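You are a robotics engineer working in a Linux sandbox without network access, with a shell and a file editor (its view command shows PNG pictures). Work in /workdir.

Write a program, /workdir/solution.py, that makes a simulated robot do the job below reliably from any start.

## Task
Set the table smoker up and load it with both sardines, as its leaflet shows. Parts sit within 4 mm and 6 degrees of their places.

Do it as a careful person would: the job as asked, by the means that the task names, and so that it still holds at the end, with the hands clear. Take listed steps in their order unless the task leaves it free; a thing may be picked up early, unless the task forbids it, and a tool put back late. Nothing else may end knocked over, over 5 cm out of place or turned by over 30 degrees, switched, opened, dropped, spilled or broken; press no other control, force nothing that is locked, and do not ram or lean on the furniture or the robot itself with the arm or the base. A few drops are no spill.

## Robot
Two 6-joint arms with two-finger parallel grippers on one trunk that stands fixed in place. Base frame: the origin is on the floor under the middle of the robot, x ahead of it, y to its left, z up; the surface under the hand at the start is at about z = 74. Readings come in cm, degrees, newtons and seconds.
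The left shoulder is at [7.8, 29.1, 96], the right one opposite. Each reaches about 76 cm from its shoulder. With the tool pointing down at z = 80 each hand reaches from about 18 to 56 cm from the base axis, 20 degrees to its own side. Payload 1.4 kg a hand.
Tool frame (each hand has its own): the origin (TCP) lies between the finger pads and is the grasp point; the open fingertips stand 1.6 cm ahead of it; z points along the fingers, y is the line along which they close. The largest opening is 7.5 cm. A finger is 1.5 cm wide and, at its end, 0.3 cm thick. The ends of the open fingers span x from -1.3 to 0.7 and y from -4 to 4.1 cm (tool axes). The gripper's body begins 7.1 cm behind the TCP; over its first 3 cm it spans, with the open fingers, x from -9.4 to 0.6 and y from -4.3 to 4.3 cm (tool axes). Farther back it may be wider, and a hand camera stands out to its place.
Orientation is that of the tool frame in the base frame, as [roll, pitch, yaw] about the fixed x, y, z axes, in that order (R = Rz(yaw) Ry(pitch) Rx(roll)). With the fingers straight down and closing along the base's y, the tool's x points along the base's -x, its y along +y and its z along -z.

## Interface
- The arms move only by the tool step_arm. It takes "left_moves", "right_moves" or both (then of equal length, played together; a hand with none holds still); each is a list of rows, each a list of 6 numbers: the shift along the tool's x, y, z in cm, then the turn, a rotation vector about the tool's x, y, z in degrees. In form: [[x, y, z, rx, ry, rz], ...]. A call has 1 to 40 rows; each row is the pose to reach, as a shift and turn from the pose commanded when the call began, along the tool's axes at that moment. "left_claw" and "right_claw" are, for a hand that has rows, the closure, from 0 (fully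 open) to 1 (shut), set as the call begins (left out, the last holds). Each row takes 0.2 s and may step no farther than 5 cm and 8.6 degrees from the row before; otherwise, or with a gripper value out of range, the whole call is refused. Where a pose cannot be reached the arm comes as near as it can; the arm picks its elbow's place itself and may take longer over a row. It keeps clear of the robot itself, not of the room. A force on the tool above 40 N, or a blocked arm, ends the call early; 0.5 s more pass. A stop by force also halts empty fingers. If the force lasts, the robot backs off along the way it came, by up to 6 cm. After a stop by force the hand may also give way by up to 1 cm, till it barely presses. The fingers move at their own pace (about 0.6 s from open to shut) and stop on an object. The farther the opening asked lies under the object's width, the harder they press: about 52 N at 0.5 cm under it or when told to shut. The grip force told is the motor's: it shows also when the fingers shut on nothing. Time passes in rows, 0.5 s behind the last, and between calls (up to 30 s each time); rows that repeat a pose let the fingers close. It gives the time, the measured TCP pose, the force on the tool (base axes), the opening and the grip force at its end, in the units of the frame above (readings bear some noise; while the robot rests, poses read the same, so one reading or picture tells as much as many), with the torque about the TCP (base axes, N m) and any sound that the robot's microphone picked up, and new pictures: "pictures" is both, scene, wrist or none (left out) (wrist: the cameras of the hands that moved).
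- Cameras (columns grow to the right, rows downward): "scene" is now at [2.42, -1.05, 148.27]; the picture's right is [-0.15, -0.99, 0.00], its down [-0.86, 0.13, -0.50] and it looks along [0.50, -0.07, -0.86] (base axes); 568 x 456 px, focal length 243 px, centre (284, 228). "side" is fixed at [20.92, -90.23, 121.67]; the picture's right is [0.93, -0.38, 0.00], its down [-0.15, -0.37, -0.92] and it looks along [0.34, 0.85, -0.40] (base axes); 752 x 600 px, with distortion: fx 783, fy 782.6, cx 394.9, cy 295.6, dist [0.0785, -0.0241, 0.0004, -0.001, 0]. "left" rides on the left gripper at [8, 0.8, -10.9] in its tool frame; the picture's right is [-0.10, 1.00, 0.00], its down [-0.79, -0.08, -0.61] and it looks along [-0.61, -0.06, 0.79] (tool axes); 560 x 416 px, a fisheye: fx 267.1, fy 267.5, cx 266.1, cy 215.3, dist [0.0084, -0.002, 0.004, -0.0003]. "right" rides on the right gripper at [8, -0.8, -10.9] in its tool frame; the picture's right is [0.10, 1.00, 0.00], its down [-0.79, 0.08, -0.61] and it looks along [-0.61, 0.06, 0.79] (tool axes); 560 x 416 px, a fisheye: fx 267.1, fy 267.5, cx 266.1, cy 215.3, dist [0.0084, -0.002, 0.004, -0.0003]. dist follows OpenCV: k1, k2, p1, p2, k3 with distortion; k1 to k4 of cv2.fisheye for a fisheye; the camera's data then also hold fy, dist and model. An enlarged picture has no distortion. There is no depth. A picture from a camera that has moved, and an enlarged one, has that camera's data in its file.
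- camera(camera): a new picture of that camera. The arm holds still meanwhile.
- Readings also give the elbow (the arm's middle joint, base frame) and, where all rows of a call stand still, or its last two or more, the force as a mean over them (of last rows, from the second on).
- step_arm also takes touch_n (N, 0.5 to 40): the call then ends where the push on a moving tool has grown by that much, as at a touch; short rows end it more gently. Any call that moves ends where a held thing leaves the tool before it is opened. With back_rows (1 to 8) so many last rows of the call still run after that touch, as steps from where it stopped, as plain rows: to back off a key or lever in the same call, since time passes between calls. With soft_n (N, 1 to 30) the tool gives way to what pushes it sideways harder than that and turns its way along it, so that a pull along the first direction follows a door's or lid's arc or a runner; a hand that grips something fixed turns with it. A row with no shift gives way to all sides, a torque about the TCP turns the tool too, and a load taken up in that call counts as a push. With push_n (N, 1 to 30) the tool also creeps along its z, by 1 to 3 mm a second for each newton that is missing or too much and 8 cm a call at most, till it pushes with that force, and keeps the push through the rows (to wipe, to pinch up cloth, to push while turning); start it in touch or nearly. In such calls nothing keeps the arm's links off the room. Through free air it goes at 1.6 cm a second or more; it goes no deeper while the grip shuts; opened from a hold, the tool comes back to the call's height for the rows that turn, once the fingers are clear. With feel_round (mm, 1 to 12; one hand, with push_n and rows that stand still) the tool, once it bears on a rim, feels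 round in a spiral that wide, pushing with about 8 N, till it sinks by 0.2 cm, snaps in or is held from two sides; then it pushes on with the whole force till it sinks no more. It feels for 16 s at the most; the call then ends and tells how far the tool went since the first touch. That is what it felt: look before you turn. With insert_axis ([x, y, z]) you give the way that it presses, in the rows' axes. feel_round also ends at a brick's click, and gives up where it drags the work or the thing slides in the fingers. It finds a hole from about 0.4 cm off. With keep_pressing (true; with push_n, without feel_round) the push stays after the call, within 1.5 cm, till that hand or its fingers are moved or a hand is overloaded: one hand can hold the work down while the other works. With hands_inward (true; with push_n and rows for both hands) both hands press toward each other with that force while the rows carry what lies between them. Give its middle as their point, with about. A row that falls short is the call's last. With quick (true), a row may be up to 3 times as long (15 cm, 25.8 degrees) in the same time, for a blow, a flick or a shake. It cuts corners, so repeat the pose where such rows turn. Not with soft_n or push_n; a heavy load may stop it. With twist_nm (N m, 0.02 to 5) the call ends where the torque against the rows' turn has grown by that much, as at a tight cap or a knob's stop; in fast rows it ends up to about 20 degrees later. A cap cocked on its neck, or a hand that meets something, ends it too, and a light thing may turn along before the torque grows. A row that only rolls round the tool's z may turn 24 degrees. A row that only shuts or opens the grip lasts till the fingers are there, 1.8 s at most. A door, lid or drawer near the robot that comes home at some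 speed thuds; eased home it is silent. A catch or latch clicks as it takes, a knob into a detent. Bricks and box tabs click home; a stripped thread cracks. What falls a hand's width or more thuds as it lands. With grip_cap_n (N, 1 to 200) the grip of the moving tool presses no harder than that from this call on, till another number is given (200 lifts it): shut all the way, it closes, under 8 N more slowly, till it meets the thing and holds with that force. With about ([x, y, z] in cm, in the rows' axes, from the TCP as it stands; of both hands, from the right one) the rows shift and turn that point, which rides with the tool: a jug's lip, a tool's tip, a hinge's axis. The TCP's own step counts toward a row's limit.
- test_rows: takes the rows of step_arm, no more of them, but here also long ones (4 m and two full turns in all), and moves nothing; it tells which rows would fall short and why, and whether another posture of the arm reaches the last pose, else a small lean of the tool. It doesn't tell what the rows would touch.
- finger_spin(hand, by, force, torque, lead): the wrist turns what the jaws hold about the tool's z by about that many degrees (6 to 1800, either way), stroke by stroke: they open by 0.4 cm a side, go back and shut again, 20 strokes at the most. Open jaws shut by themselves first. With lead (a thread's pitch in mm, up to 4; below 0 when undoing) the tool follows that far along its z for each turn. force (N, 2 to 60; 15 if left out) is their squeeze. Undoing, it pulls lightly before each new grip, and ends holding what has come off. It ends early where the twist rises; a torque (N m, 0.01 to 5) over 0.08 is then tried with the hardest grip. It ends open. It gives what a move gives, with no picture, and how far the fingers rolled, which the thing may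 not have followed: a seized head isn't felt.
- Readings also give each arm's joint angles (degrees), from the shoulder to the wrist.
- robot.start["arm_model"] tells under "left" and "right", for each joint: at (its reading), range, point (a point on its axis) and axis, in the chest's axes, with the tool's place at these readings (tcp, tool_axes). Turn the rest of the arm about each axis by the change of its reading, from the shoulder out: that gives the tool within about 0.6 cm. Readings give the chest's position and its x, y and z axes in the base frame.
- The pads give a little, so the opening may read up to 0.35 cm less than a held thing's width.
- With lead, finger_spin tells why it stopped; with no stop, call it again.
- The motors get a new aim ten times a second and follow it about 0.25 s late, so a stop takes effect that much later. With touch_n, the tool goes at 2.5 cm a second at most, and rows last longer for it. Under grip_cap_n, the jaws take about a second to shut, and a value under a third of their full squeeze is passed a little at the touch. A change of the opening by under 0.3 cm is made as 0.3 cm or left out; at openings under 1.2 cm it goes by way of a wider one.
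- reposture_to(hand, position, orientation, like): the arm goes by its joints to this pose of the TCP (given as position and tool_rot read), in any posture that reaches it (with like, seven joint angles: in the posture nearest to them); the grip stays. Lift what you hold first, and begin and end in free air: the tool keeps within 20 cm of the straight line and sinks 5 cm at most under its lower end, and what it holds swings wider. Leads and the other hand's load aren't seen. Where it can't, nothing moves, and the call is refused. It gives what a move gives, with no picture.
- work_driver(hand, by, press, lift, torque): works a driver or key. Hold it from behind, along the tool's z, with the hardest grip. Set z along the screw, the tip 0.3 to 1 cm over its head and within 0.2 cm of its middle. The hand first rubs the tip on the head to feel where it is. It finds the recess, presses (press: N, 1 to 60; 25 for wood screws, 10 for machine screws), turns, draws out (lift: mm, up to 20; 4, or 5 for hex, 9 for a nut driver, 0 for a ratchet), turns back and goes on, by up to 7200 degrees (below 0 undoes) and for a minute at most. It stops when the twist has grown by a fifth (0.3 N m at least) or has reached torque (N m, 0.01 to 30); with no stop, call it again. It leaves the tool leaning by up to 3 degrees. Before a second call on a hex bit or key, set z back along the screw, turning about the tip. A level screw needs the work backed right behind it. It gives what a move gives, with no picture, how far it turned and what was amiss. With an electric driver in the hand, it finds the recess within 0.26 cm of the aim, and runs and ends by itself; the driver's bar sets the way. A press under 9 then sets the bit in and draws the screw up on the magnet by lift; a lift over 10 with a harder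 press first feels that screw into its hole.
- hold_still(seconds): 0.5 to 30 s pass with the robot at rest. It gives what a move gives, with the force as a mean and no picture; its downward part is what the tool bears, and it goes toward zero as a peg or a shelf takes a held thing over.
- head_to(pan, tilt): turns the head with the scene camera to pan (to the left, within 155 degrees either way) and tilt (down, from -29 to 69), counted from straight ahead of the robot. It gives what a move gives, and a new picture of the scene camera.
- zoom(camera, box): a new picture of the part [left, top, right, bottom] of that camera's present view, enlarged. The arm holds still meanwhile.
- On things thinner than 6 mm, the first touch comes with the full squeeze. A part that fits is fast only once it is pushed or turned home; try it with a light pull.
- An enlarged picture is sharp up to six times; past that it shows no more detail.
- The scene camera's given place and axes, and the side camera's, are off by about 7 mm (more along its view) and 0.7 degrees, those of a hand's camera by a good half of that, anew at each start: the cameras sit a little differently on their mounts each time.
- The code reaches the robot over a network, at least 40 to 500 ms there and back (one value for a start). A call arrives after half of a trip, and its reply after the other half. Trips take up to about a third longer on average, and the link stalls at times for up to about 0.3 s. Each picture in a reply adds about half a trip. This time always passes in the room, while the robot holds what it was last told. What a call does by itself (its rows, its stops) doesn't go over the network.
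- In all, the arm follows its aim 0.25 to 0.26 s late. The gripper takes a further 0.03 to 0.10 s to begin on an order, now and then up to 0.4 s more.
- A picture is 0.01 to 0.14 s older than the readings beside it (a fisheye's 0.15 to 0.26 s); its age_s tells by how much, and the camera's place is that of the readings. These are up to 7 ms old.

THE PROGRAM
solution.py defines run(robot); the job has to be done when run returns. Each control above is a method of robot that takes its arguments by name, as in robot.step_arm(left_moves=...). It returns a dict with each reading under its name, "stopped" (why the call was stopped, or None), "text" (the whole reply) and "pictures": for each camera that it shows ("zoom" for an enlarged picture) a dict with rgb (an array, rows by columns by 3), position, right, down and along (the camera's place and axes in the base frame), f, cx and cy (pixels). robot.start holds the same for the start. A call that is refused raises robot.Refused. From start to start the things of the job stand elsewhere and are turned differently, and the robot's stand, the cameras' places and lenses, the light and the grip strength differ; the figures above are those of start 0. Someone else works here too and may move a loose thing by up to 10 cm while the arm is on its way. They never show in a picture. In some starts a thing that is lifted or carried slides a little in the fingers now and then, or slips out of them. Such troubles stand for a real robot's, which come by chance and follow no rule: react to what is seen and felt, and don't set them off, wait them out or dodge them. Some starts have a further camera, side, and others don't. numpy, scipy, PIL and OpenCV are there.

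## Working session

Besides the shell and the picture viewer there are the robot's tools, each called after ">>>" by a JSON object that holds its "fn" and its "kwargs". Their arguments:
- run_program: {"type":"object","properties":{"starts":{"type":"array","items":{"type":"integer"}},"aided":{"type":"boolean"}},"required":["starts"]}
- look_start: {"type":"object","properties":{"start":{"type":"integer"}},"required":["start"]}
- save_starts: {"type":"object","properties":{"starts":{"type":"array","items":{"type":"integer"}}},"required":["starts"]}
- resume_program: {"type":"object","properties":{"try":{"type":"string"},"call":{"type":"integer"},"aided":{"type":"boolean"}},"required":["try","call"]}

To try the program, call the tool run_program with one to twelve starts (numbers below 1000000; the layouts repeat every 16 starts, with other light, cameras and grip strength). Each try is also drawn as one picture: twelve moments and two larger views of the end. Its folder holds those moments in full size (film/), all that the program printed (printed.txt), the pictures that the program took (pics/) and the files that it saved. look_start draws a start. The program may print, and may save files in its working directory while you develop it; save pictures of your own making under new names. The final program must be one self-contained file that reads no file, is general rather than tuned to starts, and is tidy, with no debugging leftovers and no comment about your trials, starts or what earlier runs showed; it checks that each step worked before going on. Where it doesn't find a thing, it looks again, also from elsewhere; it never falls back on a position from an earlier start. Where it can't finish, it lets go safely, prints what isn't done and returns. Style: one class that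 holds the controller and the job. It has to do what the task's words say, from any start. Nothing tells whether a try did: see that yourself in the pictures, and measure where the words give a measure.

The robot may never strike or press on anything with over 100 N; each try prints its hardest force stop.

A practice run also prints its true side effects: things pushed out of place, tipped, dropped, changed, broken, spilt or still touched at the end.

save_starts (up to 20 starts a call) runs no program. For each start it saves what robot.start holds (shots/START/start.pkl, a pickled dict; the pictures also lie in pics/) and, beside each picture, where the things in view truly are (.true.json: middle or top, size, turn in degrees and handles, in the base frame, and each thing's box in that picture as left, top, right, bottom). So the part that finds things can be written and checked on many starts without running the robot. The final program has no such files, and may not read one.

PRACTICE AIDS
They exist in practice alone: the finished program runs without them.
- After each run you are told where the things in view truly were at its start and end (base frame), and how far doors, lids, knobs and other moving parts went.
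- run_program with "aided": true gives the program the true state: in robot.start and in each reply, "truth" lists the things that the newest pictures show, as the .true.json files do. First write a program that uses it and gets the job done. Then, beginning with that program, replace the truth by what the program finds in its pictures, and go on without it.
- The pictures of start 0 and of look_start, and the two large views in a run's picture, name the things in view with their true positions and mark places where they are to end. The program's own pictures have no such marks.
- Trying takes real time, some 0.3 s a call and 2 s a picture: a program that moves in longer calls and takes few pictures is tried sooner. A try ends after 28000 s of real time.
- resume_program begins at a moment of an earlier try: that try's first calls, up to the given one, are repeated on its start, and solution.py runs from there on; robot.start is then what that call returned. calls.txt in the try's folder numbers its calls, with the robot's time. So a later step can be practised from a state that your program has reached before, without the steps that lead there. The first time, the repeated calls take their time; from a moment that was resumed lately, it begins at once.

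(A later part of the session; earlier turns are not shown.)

```bash
cd /workdir; cat src/p3_vision.py
```

```text
# ---------------------------------------------------------------- pictures

DIRECTIONS = 12
Match = namedtuple('Match', 'pose share score count information pull')


def camera_pose(picture):
    u, _, v = np.linalg.svd(np.array([picture['right'], picture['down'], picture['along']], float).T)
    return pose(picture['position'], u @ v)


def project(picture, points):
    """Pixels of points given in the camera's frame."""
    if picture.get('model') == 'fisheye':
        r = np.hypot(points[..., 0], points[..., 1]) + 1e-9
        a = np.arctan2(r, points[..., 2])
        scale = a * np.polyval(np.r_[np.array(picture['dist'])[::-1], 1], a * a) / r
    else:
        scale = 1 / np.maximum(points[..., 2], 1e-3)
    focal = np.array([picture['f'], picture.get('fy', picture['f'])])
    return points[..., :2] * scale[..., None] * focal + [picture['cx'] - .5, picture['cy'] - .5]


def in_view(picture, points):
    pixels = project(picture, points)
    inside = ((pixels > 2) & (pixels < np.array(picture['rgb'].shape[1::-1]) - 3)).all(-1)
    return inside & (points[..., 2] > np.maximum(.56 * np.linalg.norm(points, axis=-1), 1))


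def with_edges(picture, cover=(), fish=None):
    """The picture with its gradient tensor and, for each direction, the distance to the nearest edge in quarter pixels.
    Edges are left out within the hull of cover, points in the camera's frame. For a fish at that distance, thin bright
    lines such as wires are left out too, and the blue-green of its back counts for more."""
    light = np.log(picture['rgb'].astype(np.float32) + 30)
    if fish:
        wire = cv2.getStructuringElement(cv2.MORPH_ELLIPSE, (int(.45 * picture['f'] / fish) // 2 * 2 + 1,) * 2)
        light = np.dstack([cv2.morphologyEx(light.mean(2), cv2.MORPH_OPEN, wire),
                           4 * cv2.GaussianBlur(light[..., 1:].mean(2) - light[..., 0], (0, 0), 1.2)])
    light = cv2.GaussianBlur(light, (0, 0), .9)
    gx, gy = cv2.Scharr(light, -1, 1, 0) / 32, cv2.Scharr(light, -1, 0, 1) / 32
    xx, xy, yy = (gx * gx).mean(2), (gx * gy).mean(2), (gy * gy).mean(2)
    angle, strength = .5 * np.arctan2(2 * xy, xx - yy), np.sqrt(np.hypot(2 * xy, xx - yy))
    noise = max(.008, 3 * float(np.percentile(strength, 35)))
    if len(cover):
        mask = np.ones_like(strength)
        cv2.fillConvexPoly(mask, cv2.convexHull(np.clip(project(picture, cover), -2000, 2000).astype(np.int32)), 0)
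        mask = cv2.erode(mask, np.ones((9, 9)))
        xx, xy, yy, strength = xx * mask, xy * mask, yy * mask, strength * mask
    x, y = np.meshgrid(*(np.arange(n, dtype=np.float32) for n in strength.shape[::-1]))
    ridge = strength > noise
    for side in (-1, 1):
        ridge &= strength >= cv2.remap(strength, x + side * np.cos(angle), y + side * np.sin(angle), cv2.INTER_LINEAR)
    nearest = []
    for k in range(DIRECTIONS):
        on = ridge & (np.cos(2 * (angle - k * np.pi / DIRECTIONS)) > np.cos(2.2 * np.pi / DIRECTIONS))
        on &= cv2.boxFilter(on.astype(np.uint8), -1, (5, 5), normalize=False) >= 4
        nearest.append(np.minimum(4 * cv2.distanceTransform((~on).astype(np.uint8), cv2.DIST_L2, 3), 255))
    return dict(picture, cover=cover, tensor=np.dstack([xx, xy, yy]), noise=noise, nearest=np.array(nearest, np.uint8))


def seen_edges(picture, members, T, blockers, count):
    """Edge points of members, (shape, pose in a frame that is at T from the camera), which neither they nor
    blockers, (shape, pose from the camera, margin), hide; with their directions and edge numbers."""
    found = []
    blockers = list(blockers) + [(shape, T @ M, -.02) for shape, M in members]
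    for index, (shape, M) in enumerate(members):
        points, ways, numbers = outline(shape, inv(T @ M)[:3, 3], .15 if shape.body else .3)
        found.append((apply(M, points), ways @ M[:3, :3].T, np.where(numbers < 0, -1, numbers + 1000 * index)))
    points, ways, numbers = (np.concatenate(column) for column in zip(*found))
    keep = np.flatnonzero(in_view(picture, apply(T, points)))
    for shape, B, margin in blockers:
        keep = keep[~hidden(shape, apply(inv(B) @ T, points[keep]), inv(B)[:3, 3], margin)]
    keep = keep[np.linspace(0, len(keep) - 1, min(count, len(keep))).astype(int)]
    return points[keep], ways[keep], numbers[keep]


def linearised(picture, T, points, ways):
    """Pixels of edge points, the edges' normals there, and how the pixels move with a nudge of T."""
    placed = apply(T, points)
    pixels = project(picture, placed)
    slope = np.stack([project(picture, placed + step) - pixels for step in np.eye(3) * 1e-3], -1) * 1e3
    along = (slope @ (ways @ T[:3, :3].T)[..., None])[..., 0]
    along /= np.linalg.norm(along, axis=1)[:, None] + 1e-9
    return pixels, np.c_[-along[:, 1], along[:, 0]], np.concatenate([slope, np.cross((placed - T[:3, 3])[:, None], slope)], -1)


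def direction_bins(normals):
    return np.round(np.arctan2(normals[:, 1], normals[:, 0]) / np.pi * DIRECTIONS).astype(int) % DIRECTIONS


def signs(numbers):
    return np.where(numbers < 0, -1, 1)


def search(picture, members, T0, covariance, blockers, tries=1200):
    """The pose near T0 whose edges lie closest to the picture's, by an annealed random search."""
    random = np.random.default_rng(0)
    root = np.linalg.cholesky(covariance + 1e-10 * np.eye(6))
    height, width = picture['rgb'].shape[:2]
    best, pool, blur = np.zeros(6), None, None
    while True:
        T = nudge(T0, root @ best)
        points, ways, numbers = seen_edges(picture, members, T, blockers, 200)
        if len(points) < 12:
            return T
        pixels, normals, slope = linearised(picture, T, points, ways)
        slope = slope @ root
        across = np.einsum('ni,nij->nj', normals, slope)
        stiffness = across.T @ across / len(points)
        if pool is None:
            if np.trace(stiffness) < .7:
                return T
            blur = float(np.clip(np.sqrt(np.trace(stiffness)) / 3, 1.5, 9))
            pool = np.vstack([best, 1.3 * random.standard_normal((2 * tries, 6))])
        else:
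            steps = random.standard_normal((tries, 6)) @ np.linalg.cholesky(np.linalg.inv(2 * np.eye(6) + stiffness / blur ** 2)).T
            pool = np.vstack([pool, pool[(random.random(tries) ** 2 * len(pool)).astype(int)] + steps * random.uniform(.3, 1.2, (tries, 1))])
        x, y = (np.clip(pixels[:, i] + (pool - best) @ slope[:, i].T + .5, 0, size - 1).astype(int) for i, size in enumerate((width, height)))
        gain = 1 / (1 + (np.arange(256) / 4 / blur) ** 2)
        score = gain[picture['nearest'].ravel()[(direction_bins(normals) * height + y) * width + x]] @ signs(numbers) / len(points)
        pool = pool[np.argsort(.004 * (pool ** 2).sum(1) - score)[:60]]
        best = pool[0]
        if blur < 1.1:
            return nudge(T0, root @ best)
        blur *= .72


def edge_offsets(picture, pixels, normals, reach):
    """How far along its normal each point is from an edge of the picture (99 for none), and that edge's weight."""
    steps = np.arange(-reach - .5, reach + .6, .5)
    places = (pixels[:, None] + steps[:, None] * normals[:, None]).astype(np.float32)
    xx, xy, yy = np.moveaxis(cv2.remap(picture['tensor'], places[..., 0], places[..., 1], cv2.INTER_LINEAR), -1, 0)
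    nx, ny = normals[:, :1], normals[:, 1:]
    across = xx * nx * nx + 2 * xy * nx * ny + yy * ny * ny
    profile = cv2.GaussianBlur(np.sqrt(np.maximum(across - 4 * (xx + yy - across), 0)).astype(np.float32), (5, 1), .9)
    before, here, after = profile[:, :-2], profile[:, 1:-1], profile[:, 2:]
    peak = (here >= before) & (here > after) & (here > .8 * picture['noise'])
    offset = steps[1:-1] + .25 * (before - after) / np.minimum(before - 2 * here + after, -1e-9)
    weight = here / (here + 2 * picture['noise'])
    chosen = np.arange(len(pixels)), np.where(peak, weight / (1 + (2 * offset / reach) ** 2), 0).argmax(1)
    return np.where(peak[chosen], offset[chosen], 99.), weight[chosen] * peak[chosen]


def match(picture, members, T0, covariance, blockers=()):
    """Fits members, expected at T0 from the camera, to the picture's edges. Gives the pose, the share of their edge
    points that met an edge, a finer score, and the evidence on the nudge from T0 as an information matrix and vector."""
    T = search(picture, members, T0, covariance, blockers)
    prior = np.linalg.inv(covariance + 1e-10 * np.eye(6))
    for turn_number, reach in enumerate((3, 3, 2.5, 2.5, 2, 2)):
        if turn_number % 3 == 0:
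            points, ways, numbers = seen_edges(picture, members, T, blockers, 600)
        if len(points) < 12:
            return Match(T0, 0., 0., 0, np.zeros((6, 6)), np.zeros(6))
        pixels, normals, slope = linearised(picture, T, points, ways)
        across = np.einsum('ni,nij->nj', normals, slope)
        offset, weight = edge_offsets(picture, pixels, normals, reach)
        variance = .3 ** 2 + (.03 * np.linalg.norm(across[:, :3], axis=1)) ** 2
        _, edge, size = np.unique(numbers, return_inverse=True, return_counts=True)
        weighted = across.T * weight * (numbers >= 0) / variance / (1 + offset ** 2 / (4 * variance)) ** 2 / (2 + size[edge] / 4)
        information, pull = weighted @ across, weighted @ (offset + across @ between(T0, T))
        T = nudge(T0, np.linalg.solve(information + prior, pull))
    met = np.abs(offset[numbers >= 0]) < 1.5
    return Match(T, met.sum() / max(len(met), 1), np.mean(signs(numbers) / (1 + offset ** 2)), len(met), information, pull)


def tempered(found, floor):
    """A match's evidence, made no surer than the covariance floor allows."""
    softening = np.linalg.inv(np.eye(6) + found.information @ floor)
    return softening @ found.information, softening @ found.pull


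def from_above(picture, camera, region):
    """The picture as its camera would take it looking straight down, cut to a region (x0, x1, y0, y1) of the table."""
    x0, x1, y0, y1 = region
    above, scale = pose(camera[:3, 3], np.diag([1., -1, -1])), 9
    view = dict(f=scale * (camera[2, 3] - TABLE), cx=scale * (camera[0, 3] - x0), cy=scale * (y1 - camera[1, 3]))
    x, y = np.meshgrid(np.arange(x0, x1, 1 / scale) + .5 / scale, np.arange(y1, y0, -1 / scale) - .5 / scale)
    pixels = project(picture, apply(inv(camera), np.dstack([x, y, np.full_like(x, TABLE)]))).astype(np.float32)
    rgb = cv2.remap(picture['rgb'], pixels[..., 0], pixels[..., 1], cv2.INTER_LINEAR, borderMode=cv2.BORDER_REFLECT)
    return with_edges(dict(view, rgb=rgb)), above


def candidates(view, above, region, members, level, step, yaws, count=6):
    """The likeliest places for members lying flat at that level, in a view from above."""
    xs, ys = np.arange(region[0], region[1], step), np.arange(region[2], region[3], step)
    gain = (1 / (1 + (np.arange(256) / 4 / (5 * step)) ** 2)).astype(np.float32)
    gains = gain[np.pad(view['nearest'], ((0, 0), (1, 1), (1, 1)), constant_values=255)]
    scores = np.zeros((len(yaws), len(ys), len(xs)), np.float32)
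    for score, yaw in zip(scores, yaws):
        T = inv(above) @ flat(xs.mean(), ys.mean(), level, yaw)
        points, ways, numbers = seen_edges(view, members, T, (), 100)
        pixels, normals, slope = linearised(view, T, points, ways)
        for (u, v), k, scale, sign in zip(pixels + 1.5, direction_bins(normals), slope[:, 0, 0], signs(numbers)):
            rows = np.clip(v - scale * (ys - ys.mean()), 0, gains.shape[1] - 1).astype(int)
            columns = np.clip(u + scale * (xs - xs.mean()), 0, gains.shape[2] - 1).astype(int)
            score += int(sign) * gains[k][rows][:, columns]
    places = []
    for _ in range(count):
        k, j, i = np.unravel_index(scores.argmax(), scores.shape)
        places.append(flat(xs[i], ys[j], level, yaws[k]))
        alike = np.abs((np.array(yaws) - yaws[k] + 180) % 360 - 180) < 100
        scores[np.ix_(alike | (yaws[-1] < 180), np.abs(ys - ys[j]) < 2.5, np.abs(xs - xs[i]) < 2.5)] = 0
    return places
```

```bash
cd /workdir; cat src/p1_geometry.py src/p2_shapes.py
```

```text
"""Sets up the table smoker and loads it with both sardines. Lengths are in cm, angles in degrees."""
import heapq
import itertools
from collections import namedtuple

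import cv2
import numpy as np
from scipy.spatial import ConvexHull
from scipy.spatial.transform import Rotation

TABLE = 74.0
HANDS = ('left', 'right')
EYE = np.eye(4)


# ---------------------------------------------------------------- poses

def pose(position=(0, 0, 0), axes=np.eye(3)):
    T = np.eye(4)
    T[:3, :3], T[:3, 3] = axes, position
    return T


def turn(radians):
    return cv2.Rodrigues(np.asarray(radians, float).reshape(3, 1))[0]


def flat(x=0, y=0, z=0, yaw=0):
    return pose((x, y, z), turn([0, 0, np.radians(yaw)]))


def heading(T):
    return np.degrees(np.arctan2(T[1, 0], T[0, 0]))


def tilt(T):
    return np.degrees(np.arccos(np.clip(T[2, 2], -1, 1)))


def inv(T):
    return pose(-T[:3, :3].T @ T[:3, 3], T[:3, :3].T)


def apply(T, points):
    return np.asarray(points) @ np.swapaxes(T[..., :3, :3], -1, -2) + (T[:3, 3] if T.ndim == 2 else T[:, None, :3, 3])


def nudge(T, step):
    """T shifted by step[:3] and turned about its own origin by step[3:] (radians)."""
    return pose(T[:3, 3] + step[:3], turn(step[3:]) @ T[:3, :3])


def between(A, B):
    """The nudge that takes A to B."""
    return np.r_[B[:3, 3] - A[:3, 3], Rotation.from_matrix(B[:3, :3] @ A[:3, :3].T).as_rotvec()]


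def spread(shift, angle):
    """Covariance of a nudge with these standard deviations."""
    return np.diag(np.r_[np.ones(3) * shift, np.ones(3) * np.radians(angle)] ** 2)


def lever(arm):
    """How a nudge of a body acts at a point that far from its pivot."""
    return np.block([[np.eye(3), np.cross(np.eye(3), arm).T], [np.zeros((3, 3)), np.eye(3)]])


def both(T):
    """T's axes, for both halves of a nudge."""
    return np.kron(np.eye(2), T[:3, :3])


def turned(covariance, T):
    return both(T) @ covariance @ both(T).T


def tool(position, side=180, lean=0):
    """Fingers down, the hand's camera on the given side, the hand leaning toward it."""
    return flat(*position, side) @ pose(axes=np.diag([1., -1, -1]) @ turn([0, -np.radians(lean), 0]))


# ---------------------------------------------------------------- arm

UPPER_ARM, FOREARM, WRIST, HAND, ROLL_OFFSET, STRAIGHT_ELBOW = 26.4, 25.22, 7.39, 16.6, 4.44, 13.74
SHOULDER = {'left': np.array([6., 30, 96]), 'right': np.array([6., -30, 96])}
BODY_FRONT = 19
HAND_CORNERS = np.array([(x, side * y, z) for x, y, z in ((10, 2, -12), (1, 4.5, -7), (-9.4, 4.5, -7)) for side in (-1, 1)])


def joints(hand, T):
    """Six joint angles for tool poses, and seventh the distance from shoulder to wrist."""
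    x, z = T[..., :3, 0], T[..., :3, 2]
    wrist = T[..., :3, 3] - ROLL_OFFSET * x - HAND * z - SHOULDER[hand]
    swing = np.arctan2(wrist[..., 1], wrist[..., 0])
    ahead = np.stack([np.cos(swing), np.sin(swing), 0 * swing], -1)
    pitch = np.arctan2((z * ahead).sum(-1), z[..., 2]) % (2 * np.pi)
    sideways = np.arcsin(np.clip(z[..., 1] * ahead[..., 0] - z[..., 0] * ahead[..., 1], -1, 1))
    out = np.hypot(wrist[..., 0], wrist[..., 1]) - 2 - WRIST * np.sin(pitch)
    up = wrist[..., 2] - WRIST * np.cos(pitch)
    span = np.hypot(out, up)
    bend = np.arccos(np.clip((span ** 2 - UPPER_ARM ** 2 - FOREARM ** 2) / (2 * UPPER_ARM * FOREARM), -1, 1))
    shoulder = np.arctan2(out, up) - np.arctan2(FOREARM * np.sin(bend), UPPER_ARM + FOREARM * np.cos(bend))
    unrolled = ahead * np.cos(pitch)[..., None] - np.array([0, 0, 1.]) * np.sin(pitch)[..., None]
    roll = np.arctan2((np.cross(unrolled, x) * z).sum(-1), (unrolled * x).sum(-1))
    elbow = bend + np.radians(STRAIGHT_ELBOW)
    angles = np.stack([swing, shoulder, elbow, pitch - shoulder - elbow, sideways, roll], -1)
    return np.concatenate([np.degrees(angles), span[..., None]], -1)


def forward(hand, q):
    """The tool pose at these joint angles."""
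    swing, shoulder, elbow, wrist, sideways, roll = np.radians(q[:6])
    ahead, across = np.array([np.cos(swing), np.sin(swing), 0]), np.array([-np.sin(swing), np.cos(swing), 0])

    def link(angle):
        return ahead * np.sin(angle) + np.array([0, 0, np.cos(angle)])

    pitch = shoulder + elbow + wrist
    place = (SHOULDER[hand] + 2 * ahead + UPPER_ARM * link(shoulder) + WRIST * link(pitch)
             + FOREARM * link(shoulder + elbow - np.radians(STRAIGHT_ELBOW)))
    z, unrolled = link(pitch) * np.cos(sideways) + across * np.sin(sideways), link(pitch + np.pi / 2)
    x = unrolled * np.cos(roll) + np.cross(z, unrolled) * np.sin(roll)
    return pose(place + ROLL_OFFSET * x + HAND * z, np.c_[x, np.cross(z, x), z])


def strain(hand, T):
    """Grows as tool poses near the arm's limits or the robot's body; infinite a little beyond them."""
    inward = -(T[..., 0, :3] @ HAND_CORNERS.T).min(-1) - T[..., 0, 3]
    q = np.concatenate([np.abs(joints(hand, T)[..., 3:]), inward[..., None]], -1)
    easy, limit = np.array([72, 45, 90, 46, -BODY_FRONT - 2.5]), np.array([85, 75, 113, 50.6, -BODY_FRONT])
    over = np.maximum((q - easy) / (limit - easy), 0)
    return np.where(over.max(-1) < 1.15, (over ** 3 + 10 * np.maximum(over - 1, 0)) @ [1, 1, 1, 2, 1], np.inf)


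def within_reach(hand, T):
    """The joint angles for a tool pose, leant outward a little and then drawn toward the shoulder as far as needed."""
    toward = np.r_[SHOULDER[hand][:2] - T[:2, 3], 0]
    toward /= np.linalg.norm(toward)
    steps = [np.r_[toward * max(0, .4 * (n - 4)), np.radians(min(n, 4)) * np.cross([0, 0, 1], toward)] for n in np.arange(0, 24, .5)]
    q = joints(hand, np.array([nudge(T, step) for step in steps]))
    return q[np.argmax((q[:, 6] < 51.4) & (np.abs(q[:, 3]) < 86.5)), :6]


def eased(start, goal, pace):
    """Tool poses from start to goal, about pace apart; the camera swings round on the robot's side."""
    sides = [np.degrees(np.arctan2(T[0, 1], -T[1, 1])) % 360 for T in (start, goal)]
    A, B = (pose(T[:3, 3], (flat(yaw=-side) @ T)[:3, :3]) for T, side in zip((start, goal), sides))
    step, swing = between(A, B), sides[1] - sides[0]
    length = max(np.linalg.norm(step[:3]), np.hypot(swing, np.degrees(np.linalg.norm(step[3:]))) / 2.5)
    shares = np.linspace(0, 1, int(1.5 * length / pace) + 2 + 2 * (length > .3))[1:]
    return [pose(T[:3, 3], (flat(yaw=sides[0] + swing * share) @ T)[:3, :3])
            for share in shares ** 2 * (3 - 2 * shares) for T in [nudge(A, step * share)]]


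# ---------------------------------------------------------------- shapes
# Each has its origin in the middle of its foot and its x axis along its length. Lines, circles (radius, z) and the
# flanks of rods (end, end, radius) or of a fish's body (x, half width) are what a camera sees as edges; along gaps it
# should see none. Boxes and tubes (inner radius, outer radius, z0, z1) hide what is behind them, lattices other parts only.

Shape = namedtuple('Shape', 'lines boxes circles rods tubes body lattices gaps', defaults=((),) * 8)


def mirrored(items, axes=(0, 1)):
    items = [np.array(item, float) for item in items]
    for axis in axes:
        items += [item * np.where(np.arange(3) == axis, -1, 1) for item in items]
    return items


def path(*points):
    return list(zip(points[:-1], points[1:]))


def rectangle(x, y, z, corner=0.0):
    return (mirrored([((x, corner - y, z), (x, y - corner, z))], (0,))
            + mirrored([((corner - x, y, z), (x - corner, y, z))], (1,)))


def block(x, y, z0, z1):
    return rectangle(x, y, z1) + rectangle(x, y, z0) + mirrored([((x, y, z0), (x, y, z1))])


def upright(radius, z0, z1):
    return (0, 0, z0), (0, 0, z1), radius


def stand_shape():
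    post = (path((7.7, 6.4, .42), (7.7, 6.4, 7.4), (9.8, 6.4, 7.4), (9.8, 4.3, 7.4), (9.8, 4.3, .42))
            + path((7.7, 6, .42), (7.7, 6, 7.4), (9.4, 6, 7.4), (9.4, 4.3, 7.4), (9.4, 4.3, .42))
            + path((9.8, 6.4, 0), (9.8, 6.4, 7.4)))
    bar = [((x, -y, z), (x, y, z)) for x, y in ((7.25, 6), (9.8, 4.3)) for z in (5.75, 6.15)]
    base = mirrored([((-7.7, 6.4, .42), (7.7, 6.4, .42))], (1,)) + mirrored([((9.8, -4.3, .42), (9.8, 4.3, .42))], (0,))
    return Shape(lines=rectangle(9.8, 6.4, 0) + base + mirrored(post) + mirrored(bar, (0,)),
                 boxes=[((-9.8, -6.4, 0), (9.8, 6.4, .42))] + mirrored([((7.25, -6.2, 5.75), (9.8, 6.2, 6.15))], (0,))
                 + mirrored([((7.7, 6, 0), (9.8, 6.4, 7.4)), ((9.4, 4.3, 0), (9.8, 6.4, 7.4))]),
                 circles=[(2.7, 1.25), (3.1, 1.25), (2.7, .42), (3.1, .42)], tubes=[(2.7, 3.1, 0, 1.25)])


def pan_shape():
    ledge = [((x, -5.6, z), (x, 5.6, z)) for x, z in ((7.95, 4.05), (7.95, 3.75), (9, 4.05))]
    handle = [((10.6, -2, z), (10.6, 2, z)) for z in (5.3, 6.55)]
    rims = [line for size in ((9.2, 5.8, 7.8), (9, 5.6, 7.8), (9.2, 5.8, 0), (9, 5.57, .33)) for line in rectangle(*size, .4)]
    end = [((9, -5.6, 0), (9.2, 5.6, 7.8)), ((7.95, -5.6, 3.75), (9, 5.6, 4.05)), ((9.2, -2, 5.4), (10.6, 2, 6.6))]
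    return Shape(lines=rims + mirrored([((9.15, 5.68, 0), (9.15, 5.68, 7.8))]) + mirrored(ledge + handle, (0,)),
                 boxes=[((-9.2, -5.8, 0), (9.2, 5.8, .2))] + mirrored(end, (0,))
                 + mirrored([((-9, 5.6, 0), (9, 5.8, 7.8))], (1,)),
                 circles=[(2.45, .75), (2.8, .75), (2.45, .2), (2.8, .2)], tubes=[(2.45, 2.8, 0, .75)])


def plate_shape():
    legs = (mirrored([((7.65, -5.3, 0), (7.65, 5.3, 0))], (0,))
            + mirrored([((7.65, 5.3, 0), (7.65, 5.3, 2.5)), ((7.38, 5.3, 0), (7.38, 5.3, 2.23))]))
    return Shape(lines=rectangle(7.65, 5.3, 2.5) + legs + mirrored([((-7.38, 5.3, 2.23), (7.38, 5.3, 2.23))], (1,))
                 + block(2, .18, 2.5, 3.4),
                 boxes=[((-7.65, -5.3, 2.23), (7.65, 5.3, 2.5)), ((-2, -.18, 2.5), (2, .18, 3.4))]
                 + mirrored([((7.38, -5.3, 0), (7.65, 5.3, 2.5))], (0,)))


def rack_shape():
    wires = mirrored([((x, 2.8, .3), (x, 4.3, .3)) for x in np.linspace(-7.93, 7.93, 11)], (1,))
    return Shape(lines=block(2.45, .15, .4, 2.97), boxes=[((-2.45, -.15, .4), (2.45, .15, 2.97))],
                 rods=[(*rod, .15) for rod in rectangle(8.55, 5.15, .15, .3)] + [(*wire, .1) for wire in wires],
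                 lattices=[((-8.7, -5.3, 0), (8.7, 5.3, .25))], gaps=mirrored([((x, -4.5, .2), (x, 4.5, .2)) for x in (9.1, 9.4)], (0,)))


def fingers_shape(opening):
    """The edges of the fingers that their camera sees, in the tool frame."""
    y = opening / 2
    return Shape(lines=mirrored(path((.9, y + .12, -5.25), (.9, y, -1.4), (.9, y, 1.25), (.9, y + .2, 1.25),
                                     (.9, y + .6, -1.4), (.9, y + 2.3, -5.55)), (1,)))


def gripper_shape(opening):
    """What the hand hides, in the tool frame."""
    y = opening / 2
    finger = [((back, y, z0), (1, y + thick, z1))
              for z0, z1, back, thick in ((0, 1.6, -2, .5), (-1.5, 0, -3.4, .8), (-3, -1.5, -5, 1.4), (-6, -3, -9.4, 2.4))]
    return Shape(boxes=mirrored(finger, (1,)) + [((-9.4, -4.5, -9), (1, 4.5, -5.5)), ((-7.3, -2.9, -17), (-1.5, 2.9, -7))])


def arm_shapes(hand, T):
    """The camera's stalk, the wrist and the forearm of a hand at T, each with its pose."""
    swing, shoulder, elbow, wrist = joints(hand, T)[:4]
    link = flat(*apply(T, [-ROLL_OFFSET, 0, -HAND]), swing) @ pose(axes=turn(np.radians([0, shoulder + elbow + wrist, 0])))
    return [(Shape(boxes=[((0, -.5, -12.5), (9.5, .5, -11))]), T),
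            (Shape(boxes=[((-9.5, -2, -3.2), (-1, 2, 1.5)), ((-7, -2, -7), (-2, 2, 0))]), link),
            (Shape(boxes=[((-3.3, -2.3, -25), (1.5, 2.3, 2))]), link @ pose((0, 0, -WRIST), turn(np.radians([0, -wrist, 0]))))]


SHAPES = {
    'stand': stand_shape(),
    'pan': pan_shape(),
    'plate': plate_shape(),
    'burner': Shape(circles=[(2.5, 0), (2.5, 2.5), (1.65, 3), (1.65, 3.6), (1.35, 3.6)],
                    rods=[upright(2.5, 0, 2.5), upright(1.65, 3, 3.6)], tubes=[(0, 2.5, 0, 2.5), (0, 1.65, 0, 3.6)]),
    'cup': Shape(circles=[(2.25, 0), (2.25, 2), (2.12, 2), (2.12, 1.95)], rods=[upright(2.25, 0, 2)],
                 tubes=[(0, 2.25, 0, 1.7), (2.12, 2.25, 0, 2)]),
    'rack': rack_shape(),
    'lid': Shape(lines=rectangle(8.7, 5.3, 0), gaps=rectangle(8.7, 5.3, 1.05, 1),
                 boxes=[((-9.27, -5.87, .8), (9.27, 5.87, 1.05)), ((-8.7, -5.3, 0), (8.7, 5.3, .8))],
                 rods=[upright(1.4, 2.1, 3.6)] + [(*rod, .14) for rod in rectangle(9.28, 5.88, .925)],
                 circles=[(1.4, 2.1), (1.4, 3.6)], tubes=[(0, 1.4, 2.1, 3.6)]),
    'tray': Shape(lines=rectangle(8, 6.25, .8, 1.2) + rectangle(7.75, 6, .9, 1.2), boxes=[((-7.7, -6, 0), (7.7, 6, .25))],
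                  lattices=mirrored([((7.75, -6.25, 0), (8, 6.25, .9))], (0,)) + mirrored([((-8, 6, 0), (8, 6.25, .9))], (1,))),
    'sardine': Shape(lines=mirrored(path((5.2, .42, .8), (7.03, 1.41, .8), (5.77, 0, .8)), (1,)) + path((-6.8, -.15, .8), (-6.8, .15, .8)),
                     body=[(-6.8, .15), (-6.55, .38), (-5.6, .85), (-4, 1.19), (-1.7, 1.33), (1, 1.23), (3.3, .84), (5.2, .31)],
                     boxes=[((-4, -.8, .35), (1, .8, 1.25))], lattices=[((-5, -1.3, .5), (2.5, 1.3, 1.1)), ((-6.8, -.9, 0), (6.8, .9, 1.6))]),
}


def kind(name):
    return name.split()[0]


def outline(shape, eye, step):
    """Points along the shape's edges as seen from eye, their directions, and a number for each edge, below zero for gaps."""
    lines = [np.array(line, float) for line in shape.lines]
    for side in (-1, 1):
        for a, b, r in shape.rods:
            ends = np.array([a, b], float)
            axis = (ends[1] - ends[0]) / np.linalg.norm(ends[1] - ends[0])
            toward = eye - ends[0] - axis * (axis @ (eye - ends[0]))
            far = max(np.linalg.norm(toward), r)
            lines.append(ends + r / far * (r / far * toward + side * np.sqrt(1 - (r / far) ** 2) * np.cross(axis, toward)))
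        if shape.body:
            x, r = np.array(shape.body).T
            y, z = eye[1], (eye[2] - .75) / .59
            a = np.arctan2(z, y) + side * np.arccos(np.clip((r + np.gradient(r, x) * (eye[0] - x)) / np.hypot(y, z), -.8, .8))
            lines += [np.array(line) for line in path(*np.c_[x, r * np.cos(a), .75 + .59 * r * np.sin(a)])]
    points, ways, numbers = [], [], []
    for number, (a, b) in enumerate([*shape.gaps, *lines], -len(shape.gaps)):
        length = np.linalg.norm(b - a)
        n = max(1, int(length / step))
        points.append(a + (np.arange(n)[:, None] + .5) / n * (b - a))
        ways.append(np.tile((b - a) / length, (n, 1)))
        numbers.append(np.full(n, number))
    for number, (r, z) in enumerate(shape.circles):
        n = max(16, int(2 * np.pi * r / step))
        a = (np.arange(n) + .5) * 2 * np.pi / n
        points.append(np.c_[r * np.cos(a), r * np.sin(a), np.full(n, z)])
        ways.append(np.c_[-np.sin(a), np.cos(a), 0 * a])
        numbers.append(len(lines) + 4 * number + np.arange(n) * 4 // n)
    return np.vstack(points), np.vstack(ways), np.concatenate(numbers)


def hidden(shape, points, eye, grow):
    """Which points the shape hides from eye: grown a little for other things, shrunk for its own edges."""
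    ray = eye - points
    ray[np.abs(ray) < 1e-9] = 1e-9
    result = np.zeros(len(points), bool)
    if shape.boxes:
        boxes = np.sort([*shape.boxes, *shape.lattices * (grow > 0)], axis=1)
        a, b = ((boxes[:, 0] - grow - points[:, None]) / ray[:, None], (boxes[:, 1] + grow - points[:, None]) / ray[:, None])
        result |= (np.maximum(np.minimum(a, b).max(2), 0) < np.minimum(np.maximum(a, b).min(2), 1)).any(1)
    for inner, outer, z0, z1 in shape.tubes:
        a, b = (z0 - grow - points[:, 2]) / ray[:, 2], (z1 + grow - points[:, 2]) / ray[:, 2]
        enter, leave = np.maximum(np.minimum(a, b), 0), np.minimum(np.maximum(a, b), 1)
        closest = np.clip(-(points[:, :2] * ray[:, :2]).sum(1) / (ray[:, :2] ** 2).sum(1), enter, leave)
        r = [np.linalg.norm(points[:, :2] + t[:, None] * ray[:, :2], axis=1) for t in (enter, leave, closest)]
        result |= (enter < leave) & (r[2] < outer + grow) & (np.maximum(r[0], r[1]) > (inner - grow if inner else -1))
    return result


def distance(shape, points):
    """From points to the shape; zero inside it and, as hands come from above, under its boxes."""
    result = np.full(points.shape[:-1], np.inf)
    for box in list(shape.boxes) + list(shape.lattices):
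        low, high = np.sort(np.array(box, float), axis=0)
        low[2] = -np.inf
        result = np.minimum(result, (np.maximum(np.maximum(low - points, points - high), 0) ** 2).sum(-1))
    for inner, outer, z0, z1 in shape.tubes:
        r, z = np.hypot(points[..., 0], points[..., 1]), points[..., 2]
        result = np.minimum(result, (r - np.clip(r, inner, outer)) ** 2 + (z - np.clip(z, z0, z1)) ** 2)
    return np.sqrt(result)


def room(points, things):
    """From points to the nearest of things, a list of (kind, pose)."""
    result = np.full(points.shape[:-1], 9.0)
    for what, T in things:
        local = apply(inv(T), points.reshape(-1, 3)).reshape(points.shape)
        near = (np.abs(local[..., :2]) < HALF_SIZE[what] + 4).all(-1) & (local[..., 2] < 12)
        result[near] = np.minimum(result[near], distance(SHAPES[what], local[near]))
    return result


SKELETON = {what: outline(shape._replace(gaps=()), np.array([0, 0, 50.]), 1.2)[0] for what, shape in SHAPES.items()}
HALF_SIZE = {what: np.abs(points[:, :2]).max(0) for what, points in SKELETON.items()}
```

```bash
cd /workdir; cat src/p4_plan.py
```

```text
# ---------------------------------------------------------------- grasps

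# Where each part belongs: on what and how high above that one's foot. On its way down it passes gates, narrow places
# that high above its seat (0: it is lined up once more before it lands), with this clearance. Its height, as the cameras
# tell it, may be off by slack, and while it is held it seems nearer to the robot by bias.
Seat = namedtuple('Seat', 'support height gates clearance slack bias')
SEATS = {
    'burner': Seat('stand', .6, (.7,), .2, .38, -.03),
    'pan': Seat('stand', 6.2, (1.2,), .2, .6, .08),
    'cup': Seat('pan', .33, (7.45, .55), .2, .38, 0),
    'plate': Seat('pan', .33, (7.45, 3.7, 0), .3, .7, .1),
    'rack': Seat('pan', 4, (3.8, 0), .3, .7, .06),
    'sardine': Seat('pan', 4.4, (3.4, 0), .25, .6, 0),
    'lid': Seat('pan', 7.05, (.75,), .3, .38, .03),
}
STEPS = ('burner', 'pan', 'cup', 'plate', 'rack', 'sardine 1', 'sardine 2', 'lid')
SARDINE_OFFSET = 2.82
ROUND = ('burner', 'cup')
HEADINGS = {'burner': 1, 'cup': 1, 'sardine': 360}  # the turn after which a part looks the same, if not 180
FOOT = {what: np.array(mirrored([corner])) for what, corner in (
    ('stand', (3, 3, 0)), ('burner', (0, 0, 0)), ('cup', (0, 0, 0)), ('pan', (9.2, 5.8, 0)), ('plate', (7.65, 5.3, 0)),
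    ('rack', (8.7, 5.3, 0)), ('sardine', (3.5, .2, .8)), ('lid', (8.7, 5.3, 0)))}

# Holds: where on the part, how high the fingertips, the camera's sides, the width held, the opening to come with,
# how far the fingers reach over it, and a cost.
ALL_SIDES = tuple(range(0, 360, 15))
HOLDS = {
    'stand': [((0, 0), .55, ALL_SIDES, 6.2, 7.5, .7, 0)],
    'burner': [((0, 0), 1.15, ALL_SIDES, 5, 6.2, 1.35, 0)],
    'cup': [((0, 0), .8, ALL_SIDES, 4.5, 5.4, 1.2, 0)],
    'lid': [((0, 0), 1.7, ALL_SIDES, 2.8, 4.4, 2, 0)],
    'pan': [((x, y), 5.4, (0, 180), .2, 2, 2.4, .08 * x * x) for x in (-4, -2, 0, 2, 4) for y in (-5.7, 5.7)],
    'plate': [((x, 0), 2.6, (0, 180), .36, 1.8, .8, .5 * x * x) for x in (-1, 0, 1)] + [((0, 0), 2.6, (90, 270), 4, 5, .8, .6)],
    'rack': [((x, 0), 1, (0, 180), .3, 1.8, 2, .4 * x * x) for x in (-1, 0, 1)] + [((0, 0), 1.2, (90, 270), 4.9, 5.9, 1.8, .6)],
    'sardine': [((x, 0), .15, (0, 180), 2.8, 3.3, 1.3, .3 * (x + 1.2) ** 2) for x in (-2.2, -1.2, -.2)],
}
# Grasps of one family differ only by a turn that leaves the part looking the same.
Grasp = namedtuple('Grasp', 'pose depth width opening cost family')
LEANS, TOPPLED_LEANS = list(range(-10, 51, 5)), [-80, -70, -60, -50, -40, 65, 75, 85, 95]


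def make_grasps(what):
    grasps, families = [], {}
    for (x, y), tips, sides, width, opening, depth, cost in HOLDS[what]:
        for side, lean in itertools.product(sides, LEANS + TOPPLED_LEANS * (what in ROUND)):
            axes = tool((0, 0, 0), side, lean)[:3, :3]
            lowest = min((axes @ [edge, 0, 1.6])[2] for edge in (.7, -.5))
            place = np.array([x, y, 0]) - axes @ [.1, 0, 1.6 - depth / 2]
            same = (x, y, side) if what == 'sardine' else () if what in ROUND else min((x, y, side), (-x, -y, (side + 180) % 360))
            grasps.append(Grasp(pose((*place[:2], tips - lowest), axes), depth, width, opening,
                                cost + ((lean - 10) / 30) ** 2, families.setdefault((same, lean), len(families))))
    return sorted(grasps, key=lambda grasp: grasp.family)


def hull(opening):
    """Points on the fingers, the gripper's body and its camera, in the tool frame."""
    finger = ((1.6, .7, -.5, .2), (.8, .75, -1.3, .33), (-.1, .8, -2.2, .47), (-1, .9, -3, .6), (-1.8, .95, -3.8, .9),
              (-2.5, 1, -4.5, 1.2), (-3.5, 1.05, -6, 1.6), (-4.2, 1.1, -9.2, 1.9), (-5.3, 1.1, -9.3, 2.35))
    points = [(x, side * (opening / 2 + y), z) for z, front, back, thick in finger for side in (-1, 1)
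              for x in np.linspace(back, front, 2 + int((front - back) / 1.4)) for y in (0, thick)]
    points += itertools.product(np.linspace(-9.4, .8, 5), np.linspace(-4.3, 4.3, 5), (-6.3, -8))
    points += itertools.product(range(0, 8), (-1, 1), (-11.3,))
    points += [(8.7 + x, y, z - 11.8) for x, z in ((-1.4, 0), (1.4, 0), (0, 1.4), (0, -1.4)) for y in (-1.8, 1.8)]
    return np.array(points, float)


GRASPS = {what: make_grasps(what) for what in HOLDS}
GRASP_POSES = {what: np.array([grasp.pose for grasp in grasps]) for what, grasps in GRASPS.items()}
GRASP_COSTS = {what: np.array([grasp.cost for grasp in grasps]) for what, grasps in GRASPS.items()}
GRASP_HULLS = {what: np.array([apply(grasp.pose, hull(grasp.opening)) for grasp in grasps]) for what, grasps in GRASPS.items()}
FAMILIES = {what: grasps[-1].family + 1 for what, grasps in GRASPS.items()}
TALLEST = 8
BERTH = .03 + .05 * np.maximum(np.linalg.norm(hull(0) - [0, 0, 1.6], axis=1) - 1, 0)


def by_family(what, costs):
    return costs.reshape(costs.shape[:-1] + (FAMILIES[what], -1))


def others(layout, *names):
    return [(kind(name), T) for name, T in layout.items() if name not in names]


def crowding(what, T, things):
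    """A cost for each grasp of a part at T among things; infinite where the hand doesn't fit."""
    points = apply(T, GRASP_HULLS[what])
    free = np.minimum(room(points, things + [(what, T)]), points[..., 2] - TABLE)
    spare = ((free - BERTH) / (2 * BERTH))[:, BERTH > .3].min(1)
    costs = .4 * np.clip(1 - spare, 0, 1) ** 2 + .8 * (free < BERTH).any(1) + GRASP_COSTS[what] / 2
    return np.where((free > .65 * BERTH).all(1), costs, np.inf)


def beyond(points, ground):
    """How far points are outside the known table, where other things may stand; toward the robot there are none."""
    planes = ground[ground[:, 0] > -.5]
    return (points[..., :2] @ planes[:, :2].T + planes[:, 2]).max(-1)


def trespass(points, ground):
    """A cost for a hand whose points are low over the unknown table."""
    return .5 * (np.maximum(beyond(points, ground) - 3.5, 0) * (points[..., 2] < TABLE + TALLEST + 2.5)).max(-1)


def access(what, T, things, rise, shunned=()):
    """A cost for each hand and grasp of a part at T, from where it has to go up by rise. It is higher near the
    shunned pairs of hand and tool pose."""
    poses = T @ GRASP_POSES[what]
    costs = np.array([np.maximum(strain(hand, poses), strain(hand, flat(z=rise) @ poses)) for hand in HANDS])
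    for hand, failed in shunned:
        costs[HANDS.index(hand)] += .7 * np.exp(-((poses - failed) ** 2 * [4, 4, 4, .05]).sum((1, 2)))
    return costs + crowding(what, T, things)


def survey(what, places, crowded):
    """Like access for many places at once, by place, hand and family, with one crowding for all."""
    usable = np.isfinite(crowded)
    costs = np.full((len(places), 2, len(crowded)), np.inf)
    for h, hand in enumerate(HANDS):
        near = np.linalg.norm(places[:, :2, 3] - SHOULDER[hand][:2], axis=1) < 72
        costs[np.ix_(near, [h], usable)] = (strain(hand, places[near, None] @ GRASP_POSES[what][usable]) + crowded[usable])[:, None]
    return by_family(what, costs).min(-1)


# ---------------------------------------------------------------- plans

Transfer = namedtuple('Transfer', 'cost hand grasp goal')
Slide = namedtuple('Slide', 'cost route')
TOLL, DETOUR, CRAMPED = 1.5, 3.0, 16.0


def seat_pose(name, layout, flip=0):
    """Where a part belongs, its support being where the layout has it."""
    seat = SEATS[kind(name)]
    offset = {'sardine 1': SARDINE_OFFSET, 'sardine 2': -SARDINE_OFFSET}.get(name, 0)
    return layout[seat.support] @ flat(yaw=flip) @ flat(0, offset, seat.height)


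def rise(name):
    return SEATS[kind(name)].gates[0] + 1


def transfer(name, layout, goal, lift, ground, shunned=()):
    """The best hand and grasp to take a part to goal, and that goal turned as the grasp will bring it."""
    what, things = kind(name), others(layout, name)
    pick, place = (by_family(what, access(what, T, things, up, shunned) + trespass(apply(T, GRASP_HULLS[what]), ground))
                   for T, up in ((layout[name], 3), (goal, lift)))
    costs = pick.min(-1) + place.min(-1)
    h, family = np.unravel_index(costs.argmin(), costs.shape)
    taken, given = (GRASPS[what][family * pick.shape[-1] + side[h, family].argmin()] for side in (pick, place))
    return Transfer(costs.min(), HANDS[h], taken, goal @ given.pose @ inv(taken.pose))


def clear_at(what, places, things, ground, margin):
    """At which places a part would stand on the known table with that much room around it."""
    x, y = HALF_SIZE[what]
    ring = [(a, b) for a in np.linspace(-x, x, 9) for b in np.linspace(-y, y, 7)]
    points = apply(places, np.array([(a, b, .5) for a, b in ring]))
    on_table = (points[..., :2] @ ground[:, :2].T + ground[:, 2]).max((1, 2)) < 0
    result = on_table.copy()
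    for other, T in things:
        local = np.abs(apply(inv(T), points.reshape(-1, 3))[:, :2]).reshape(len(places), -1, 2)
        result &= np.linalg.norm(np.maximum(local - HALF_SIZE[other], 0), axis=-1).min(1) > margin
    return result


def free_places(name, layout, ground):
    yaws = range(0, HEADINGS.get(kind(name), 180), 20)
    places = np.array([flat(x, y, TABLE, yaw) for x in np.arange(24, 64, 2.) for y in np.arange(-40, 41, 2.) for yaw in yaws])
    return places[clear_at(kind(name), places, others(layout, name), ground, 1.2)]


def resting_place(name, layout, ground, hand, grasp, near):
    """A free place on the table, not far from near, where the hand can put down what it holds."""
    places = free_places(name, layout, ground)
    places = np.vstack([places @ flat(yaw=yaw) for yaw in range(0, 360, 30 if kind(name) in ROUND else 180)])
    costs = strain(hand, places @ grasp.pose) + .1 * np.linalg.norm(places[:, :2, 3] - near[:2, 3], axis=1)
    for index in np.argsort(costs)[:200]:
        points = apply(places[index] @ grasp.pose, hull(grasp.opening))
        if costs[index] < np.inf and room(points, others(layout, name)).min() > .8 and not trespass(points, ground):
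            return places[index]
    return near


def stopover(name, layout, goal, ground, shunned):
    """A transfer to a free place on the table from where the part can better be taken to goal."""
    what, things = kind(name), others(layout, name)
    places = free_places(name, layout, ground)
    there = survey(what, places, crowding(what, flat(z=TABLE), []))
    first = (there + by_family(what, access(what, layout[name], things, 3)).min(-1)).min((1, 2))
    second = (there + by_family(what, access(what, goal, things, rise(name))).min(-1)).min((1, 2))
    plans = [Transfer(np.inf, None, None, None)]
    for index in np.argsort(first + second)[:40:4]:
        plan = transfer(name, layout, places[index], 3, ground, shunned)
        onward = transfer(name, {**layout, name: plan.goal}, goal, rise(name), ground, shunned)
        plans.append(plan._replace(cost=plan.cost + onward.cost))
    return min(plans, key=lambda plan: plan.cost)


def tipped(what, slant):
    """A round part tipped that far toward its x, its lowest point at zero."""
    return pose((0, 0, HALF_SIZE[what][0] * np.sin(np.radians(slant))), turn([0, np.radians(slant), 0]))


def righting(name, layout, ground, shunned):
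    """A transfer that turns a toppled round part up so far that it drops on its foot, or lays it where that can be done."""
    what, spots, plans = kind(name), free_places(name, layout, ground), [Transfer(np.inf, None, None, None)]
    pick = by_family(what, access(what, layout[name], others(layout, name), 3)).min(-1)
    for slant in (25, 42, 90):
        places = np.vstack([spots @ flat(yaw=yaw) @ tipped(what, slant) for yaw in range(0, 360, 30)])
        there = survey(what, places, crowding(what, flat(z=TABLE) @ tipped(what, slant), []))
        rest = slant / 20 + np.where(slant == 90, 2 * there.min((1, 2)), 0)
        for index in np.argsort((there + pick).min((1, 2)) + rest)[:240:10]:
            plan = transfer(name, layout, places[index], 3, ground, shunned)
            plans.append(plan._replace(cost=plan.cost + rest[index]))
    return min(plans, key=lambda plan: plan.cost)


def aside(name, layout, ground):
    """A transfer to a free place on the table that leaves more room round the stand."""
    places = free_places(name, layout, ground)
    gaps = np.linalg.norm(apply(places, SKELETON[kind(name)])[..., :2] - layout['stand'][:2, 3], axis=-1).min(1)
    plans = [transfer(name, layout, place, 3, ground) for place in places[np.argsort(-gaps)[:8]]]
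    return next((plan for plan in plans if plan.cost < DETOUR), Transfer(np.inf, None, None, None))


def with_stand_at(T, layout, done):
    motion = T @ inv(layout['stand'])
    return {name: motion @ place if name == 'stand' or name in done else place for name, place in layout.items()}


def outlook(layout, done, stands, flips):
    """What each step still to do would cost, by pose of the stand and step."""
    layout, columns = dict(layout), {}
    motions = stands @ inv(layout['stand'])
    built = ['stand'] + list(done)
    for name in (name for name in STEPS if name not in done):
        what, goals = kind(name), [seat_pose(name, layout, flip) for flip in (flips if kind(name) == 'sardine' else [0])]
        pick = by_family(what, access(what, layout[name], others(layout, name, *built[:len(built) * (len(stands) > 1)]), 3)).min(-1)
        crowded = crowding(what, goals[0], [(kind(part), layout[part]) for part in built])
        place = np.array([survey(what, flat(z=rise(name)) @ motions @ goal, crowded) for goal in goals])
        columns[name] = np.minimum((place + pick).min((2, 3)), place.min((2, 3)) + DETOUR + pick.min())
        layout[name] = goals[0]
        built.append(name)
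    costs = np.stack([np.broadcast_to(column, (len(flips), len(stands))) for column in columns.values()], -1)
    best = np.minimum(costs, 20).sum(-1).argmin(0)
    return costs[best, np.arange(len(stands))], np.array(flips)[best]


def burden(costs):
    return np.minimum(costs, 20).sum(-1)


def best_slide(layout, done, ground, flips):
    """The least cost of the steps still to do, and the poses along which the stand is to be slid for that."""
    start = layout['stand']
    stay = Slide(burden(outlook(layout, done, start[None], flips)[0])[0], [])
    if stay.cost < TOLL + .4 * (len(STEPS) - len(done)):
        return stay
    cells = list(itertools.product(range(-11, 4), range(-13, 14), range(-8, 9)))
    places = np.array([flat(start[0, 3] + 1.75 * i, start[1, 3] + 1.75 * j, TABLE, heading(start) + 15 * k) for i, j, k in cells])
    things = others(layout, 'stand', *done)
    near = np.min([np.linalg.norm(places[:, :2, 3] - SHOULDER[hand][:2], axis=1) for hand in HANDS], axis=0) < 65
    free = {cell: place for cell, place, ok in zip(cells, places, near & clear_at('stand', places, things, ground, .9)) if ok}
    routes, queue = {}, [(0., (0, 0, 0), [])]
    while queue:
        length, cell, route = heapq.heappop(queue)
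        if cell not in routes:
            routes[cell] = length, route
            for step in itertools.product((-1, 0, 1), repeat=3):
                after = tuple(np.add(cell, step))
                if after in free and after not in routes:
                    heapq.heappush(queue, (length + np.linalg.norm(step), after, route + [after]))
    ends = [cell for cell in routes if any(cell) and sum(cell) % 2 == 0]
    if not ends:
        return stay
    effort = TOLL + .1 * np.array([routes[cell][0] for cell in ends])
    rough = effort + burden(outlook(layout, done, np.array([free[cell] for cell in ends]), flips)[0])
    slides = [stay]
    for index in np.argsort(rough)[:12:2]:
        route = [free[cell] for cell in routes[ends[index]][1]]
        costs = outlook(with_stand_at(route[-1], layout, done), done, route[-1][None], flips)[0]
        slides.append(Slide(effort[index] + burden(costs)[0], route))
    return min(slides, key=lambda slide: slide.cost)


def clearing(layout, done, ground, flips, cost):
    """A loose part and its transfer aside, if a slide of the stand then beats this cost."""
    best = None
    for name in ('plate', 'rack', 'cup', 'pan', 'lid'):
        plan = aside(name, layout, ground)
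        if plan.cost < np.inf:
            total = DETOUR + plan.cost + best_slide({**layout, name: plan.goal}, done, ground, flips).cost
            if total < cost:
                best, cost = (name, plan), total
    return best


def stroke(layout, done, route, shunned):
    """The hand and grasp to move the stand by, and as much of the route as that grasp can follow."""
    costs = []
    for T in [layout['stand']] + route:
        moved = with_stand_at(T, layout, done)
        costs.append(access('stand', T, others(moved, 'stand'), 1 if costs else 3, shunned))
    worst = np.maximum.accumulate(costs)
    count = max([n for n in range(1, len(route) + 1) if worst[n].min() < 4], default=0)
    h, index = np.unravel_index((worst[count] + np.mean(costs[:count + 1], axis=0)).argmin(), worst[count].shape)
    return HANDS[h], GRASPS['stand'][index], route[:count]


def fallen(what, T, things):
    """Where a part lands if it falls straight down from T."""
    falls = np.arange(0, 30, .2)
    points = apply(T, SKELETON[what]) - falls[:, None, None] * [0, 0, 1]
    return flat(z=-falls[np.argmax(np.minimum(room(points, things), points[..., 2] - TABLE).min(1) < .1)]) @ T


def known_table(layout):
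    """Half-planes (a x + b y + c < 0) around where the parts stand, and a little farther behind the stand."""
    corners = [apply(T, np.c_[mirrored([(*HALF_SIZE[kind(name)], 0)])]) for name, T in layout.items()]
    behind = layout['stand'][:3, 3] + [[12.5, -7, 0], [12.5, 7, 0]]
    planes = ConvexHull(np.vstack(corners + [behind])[:, :2]).equations
    return planes - [0, 0, 1]
```

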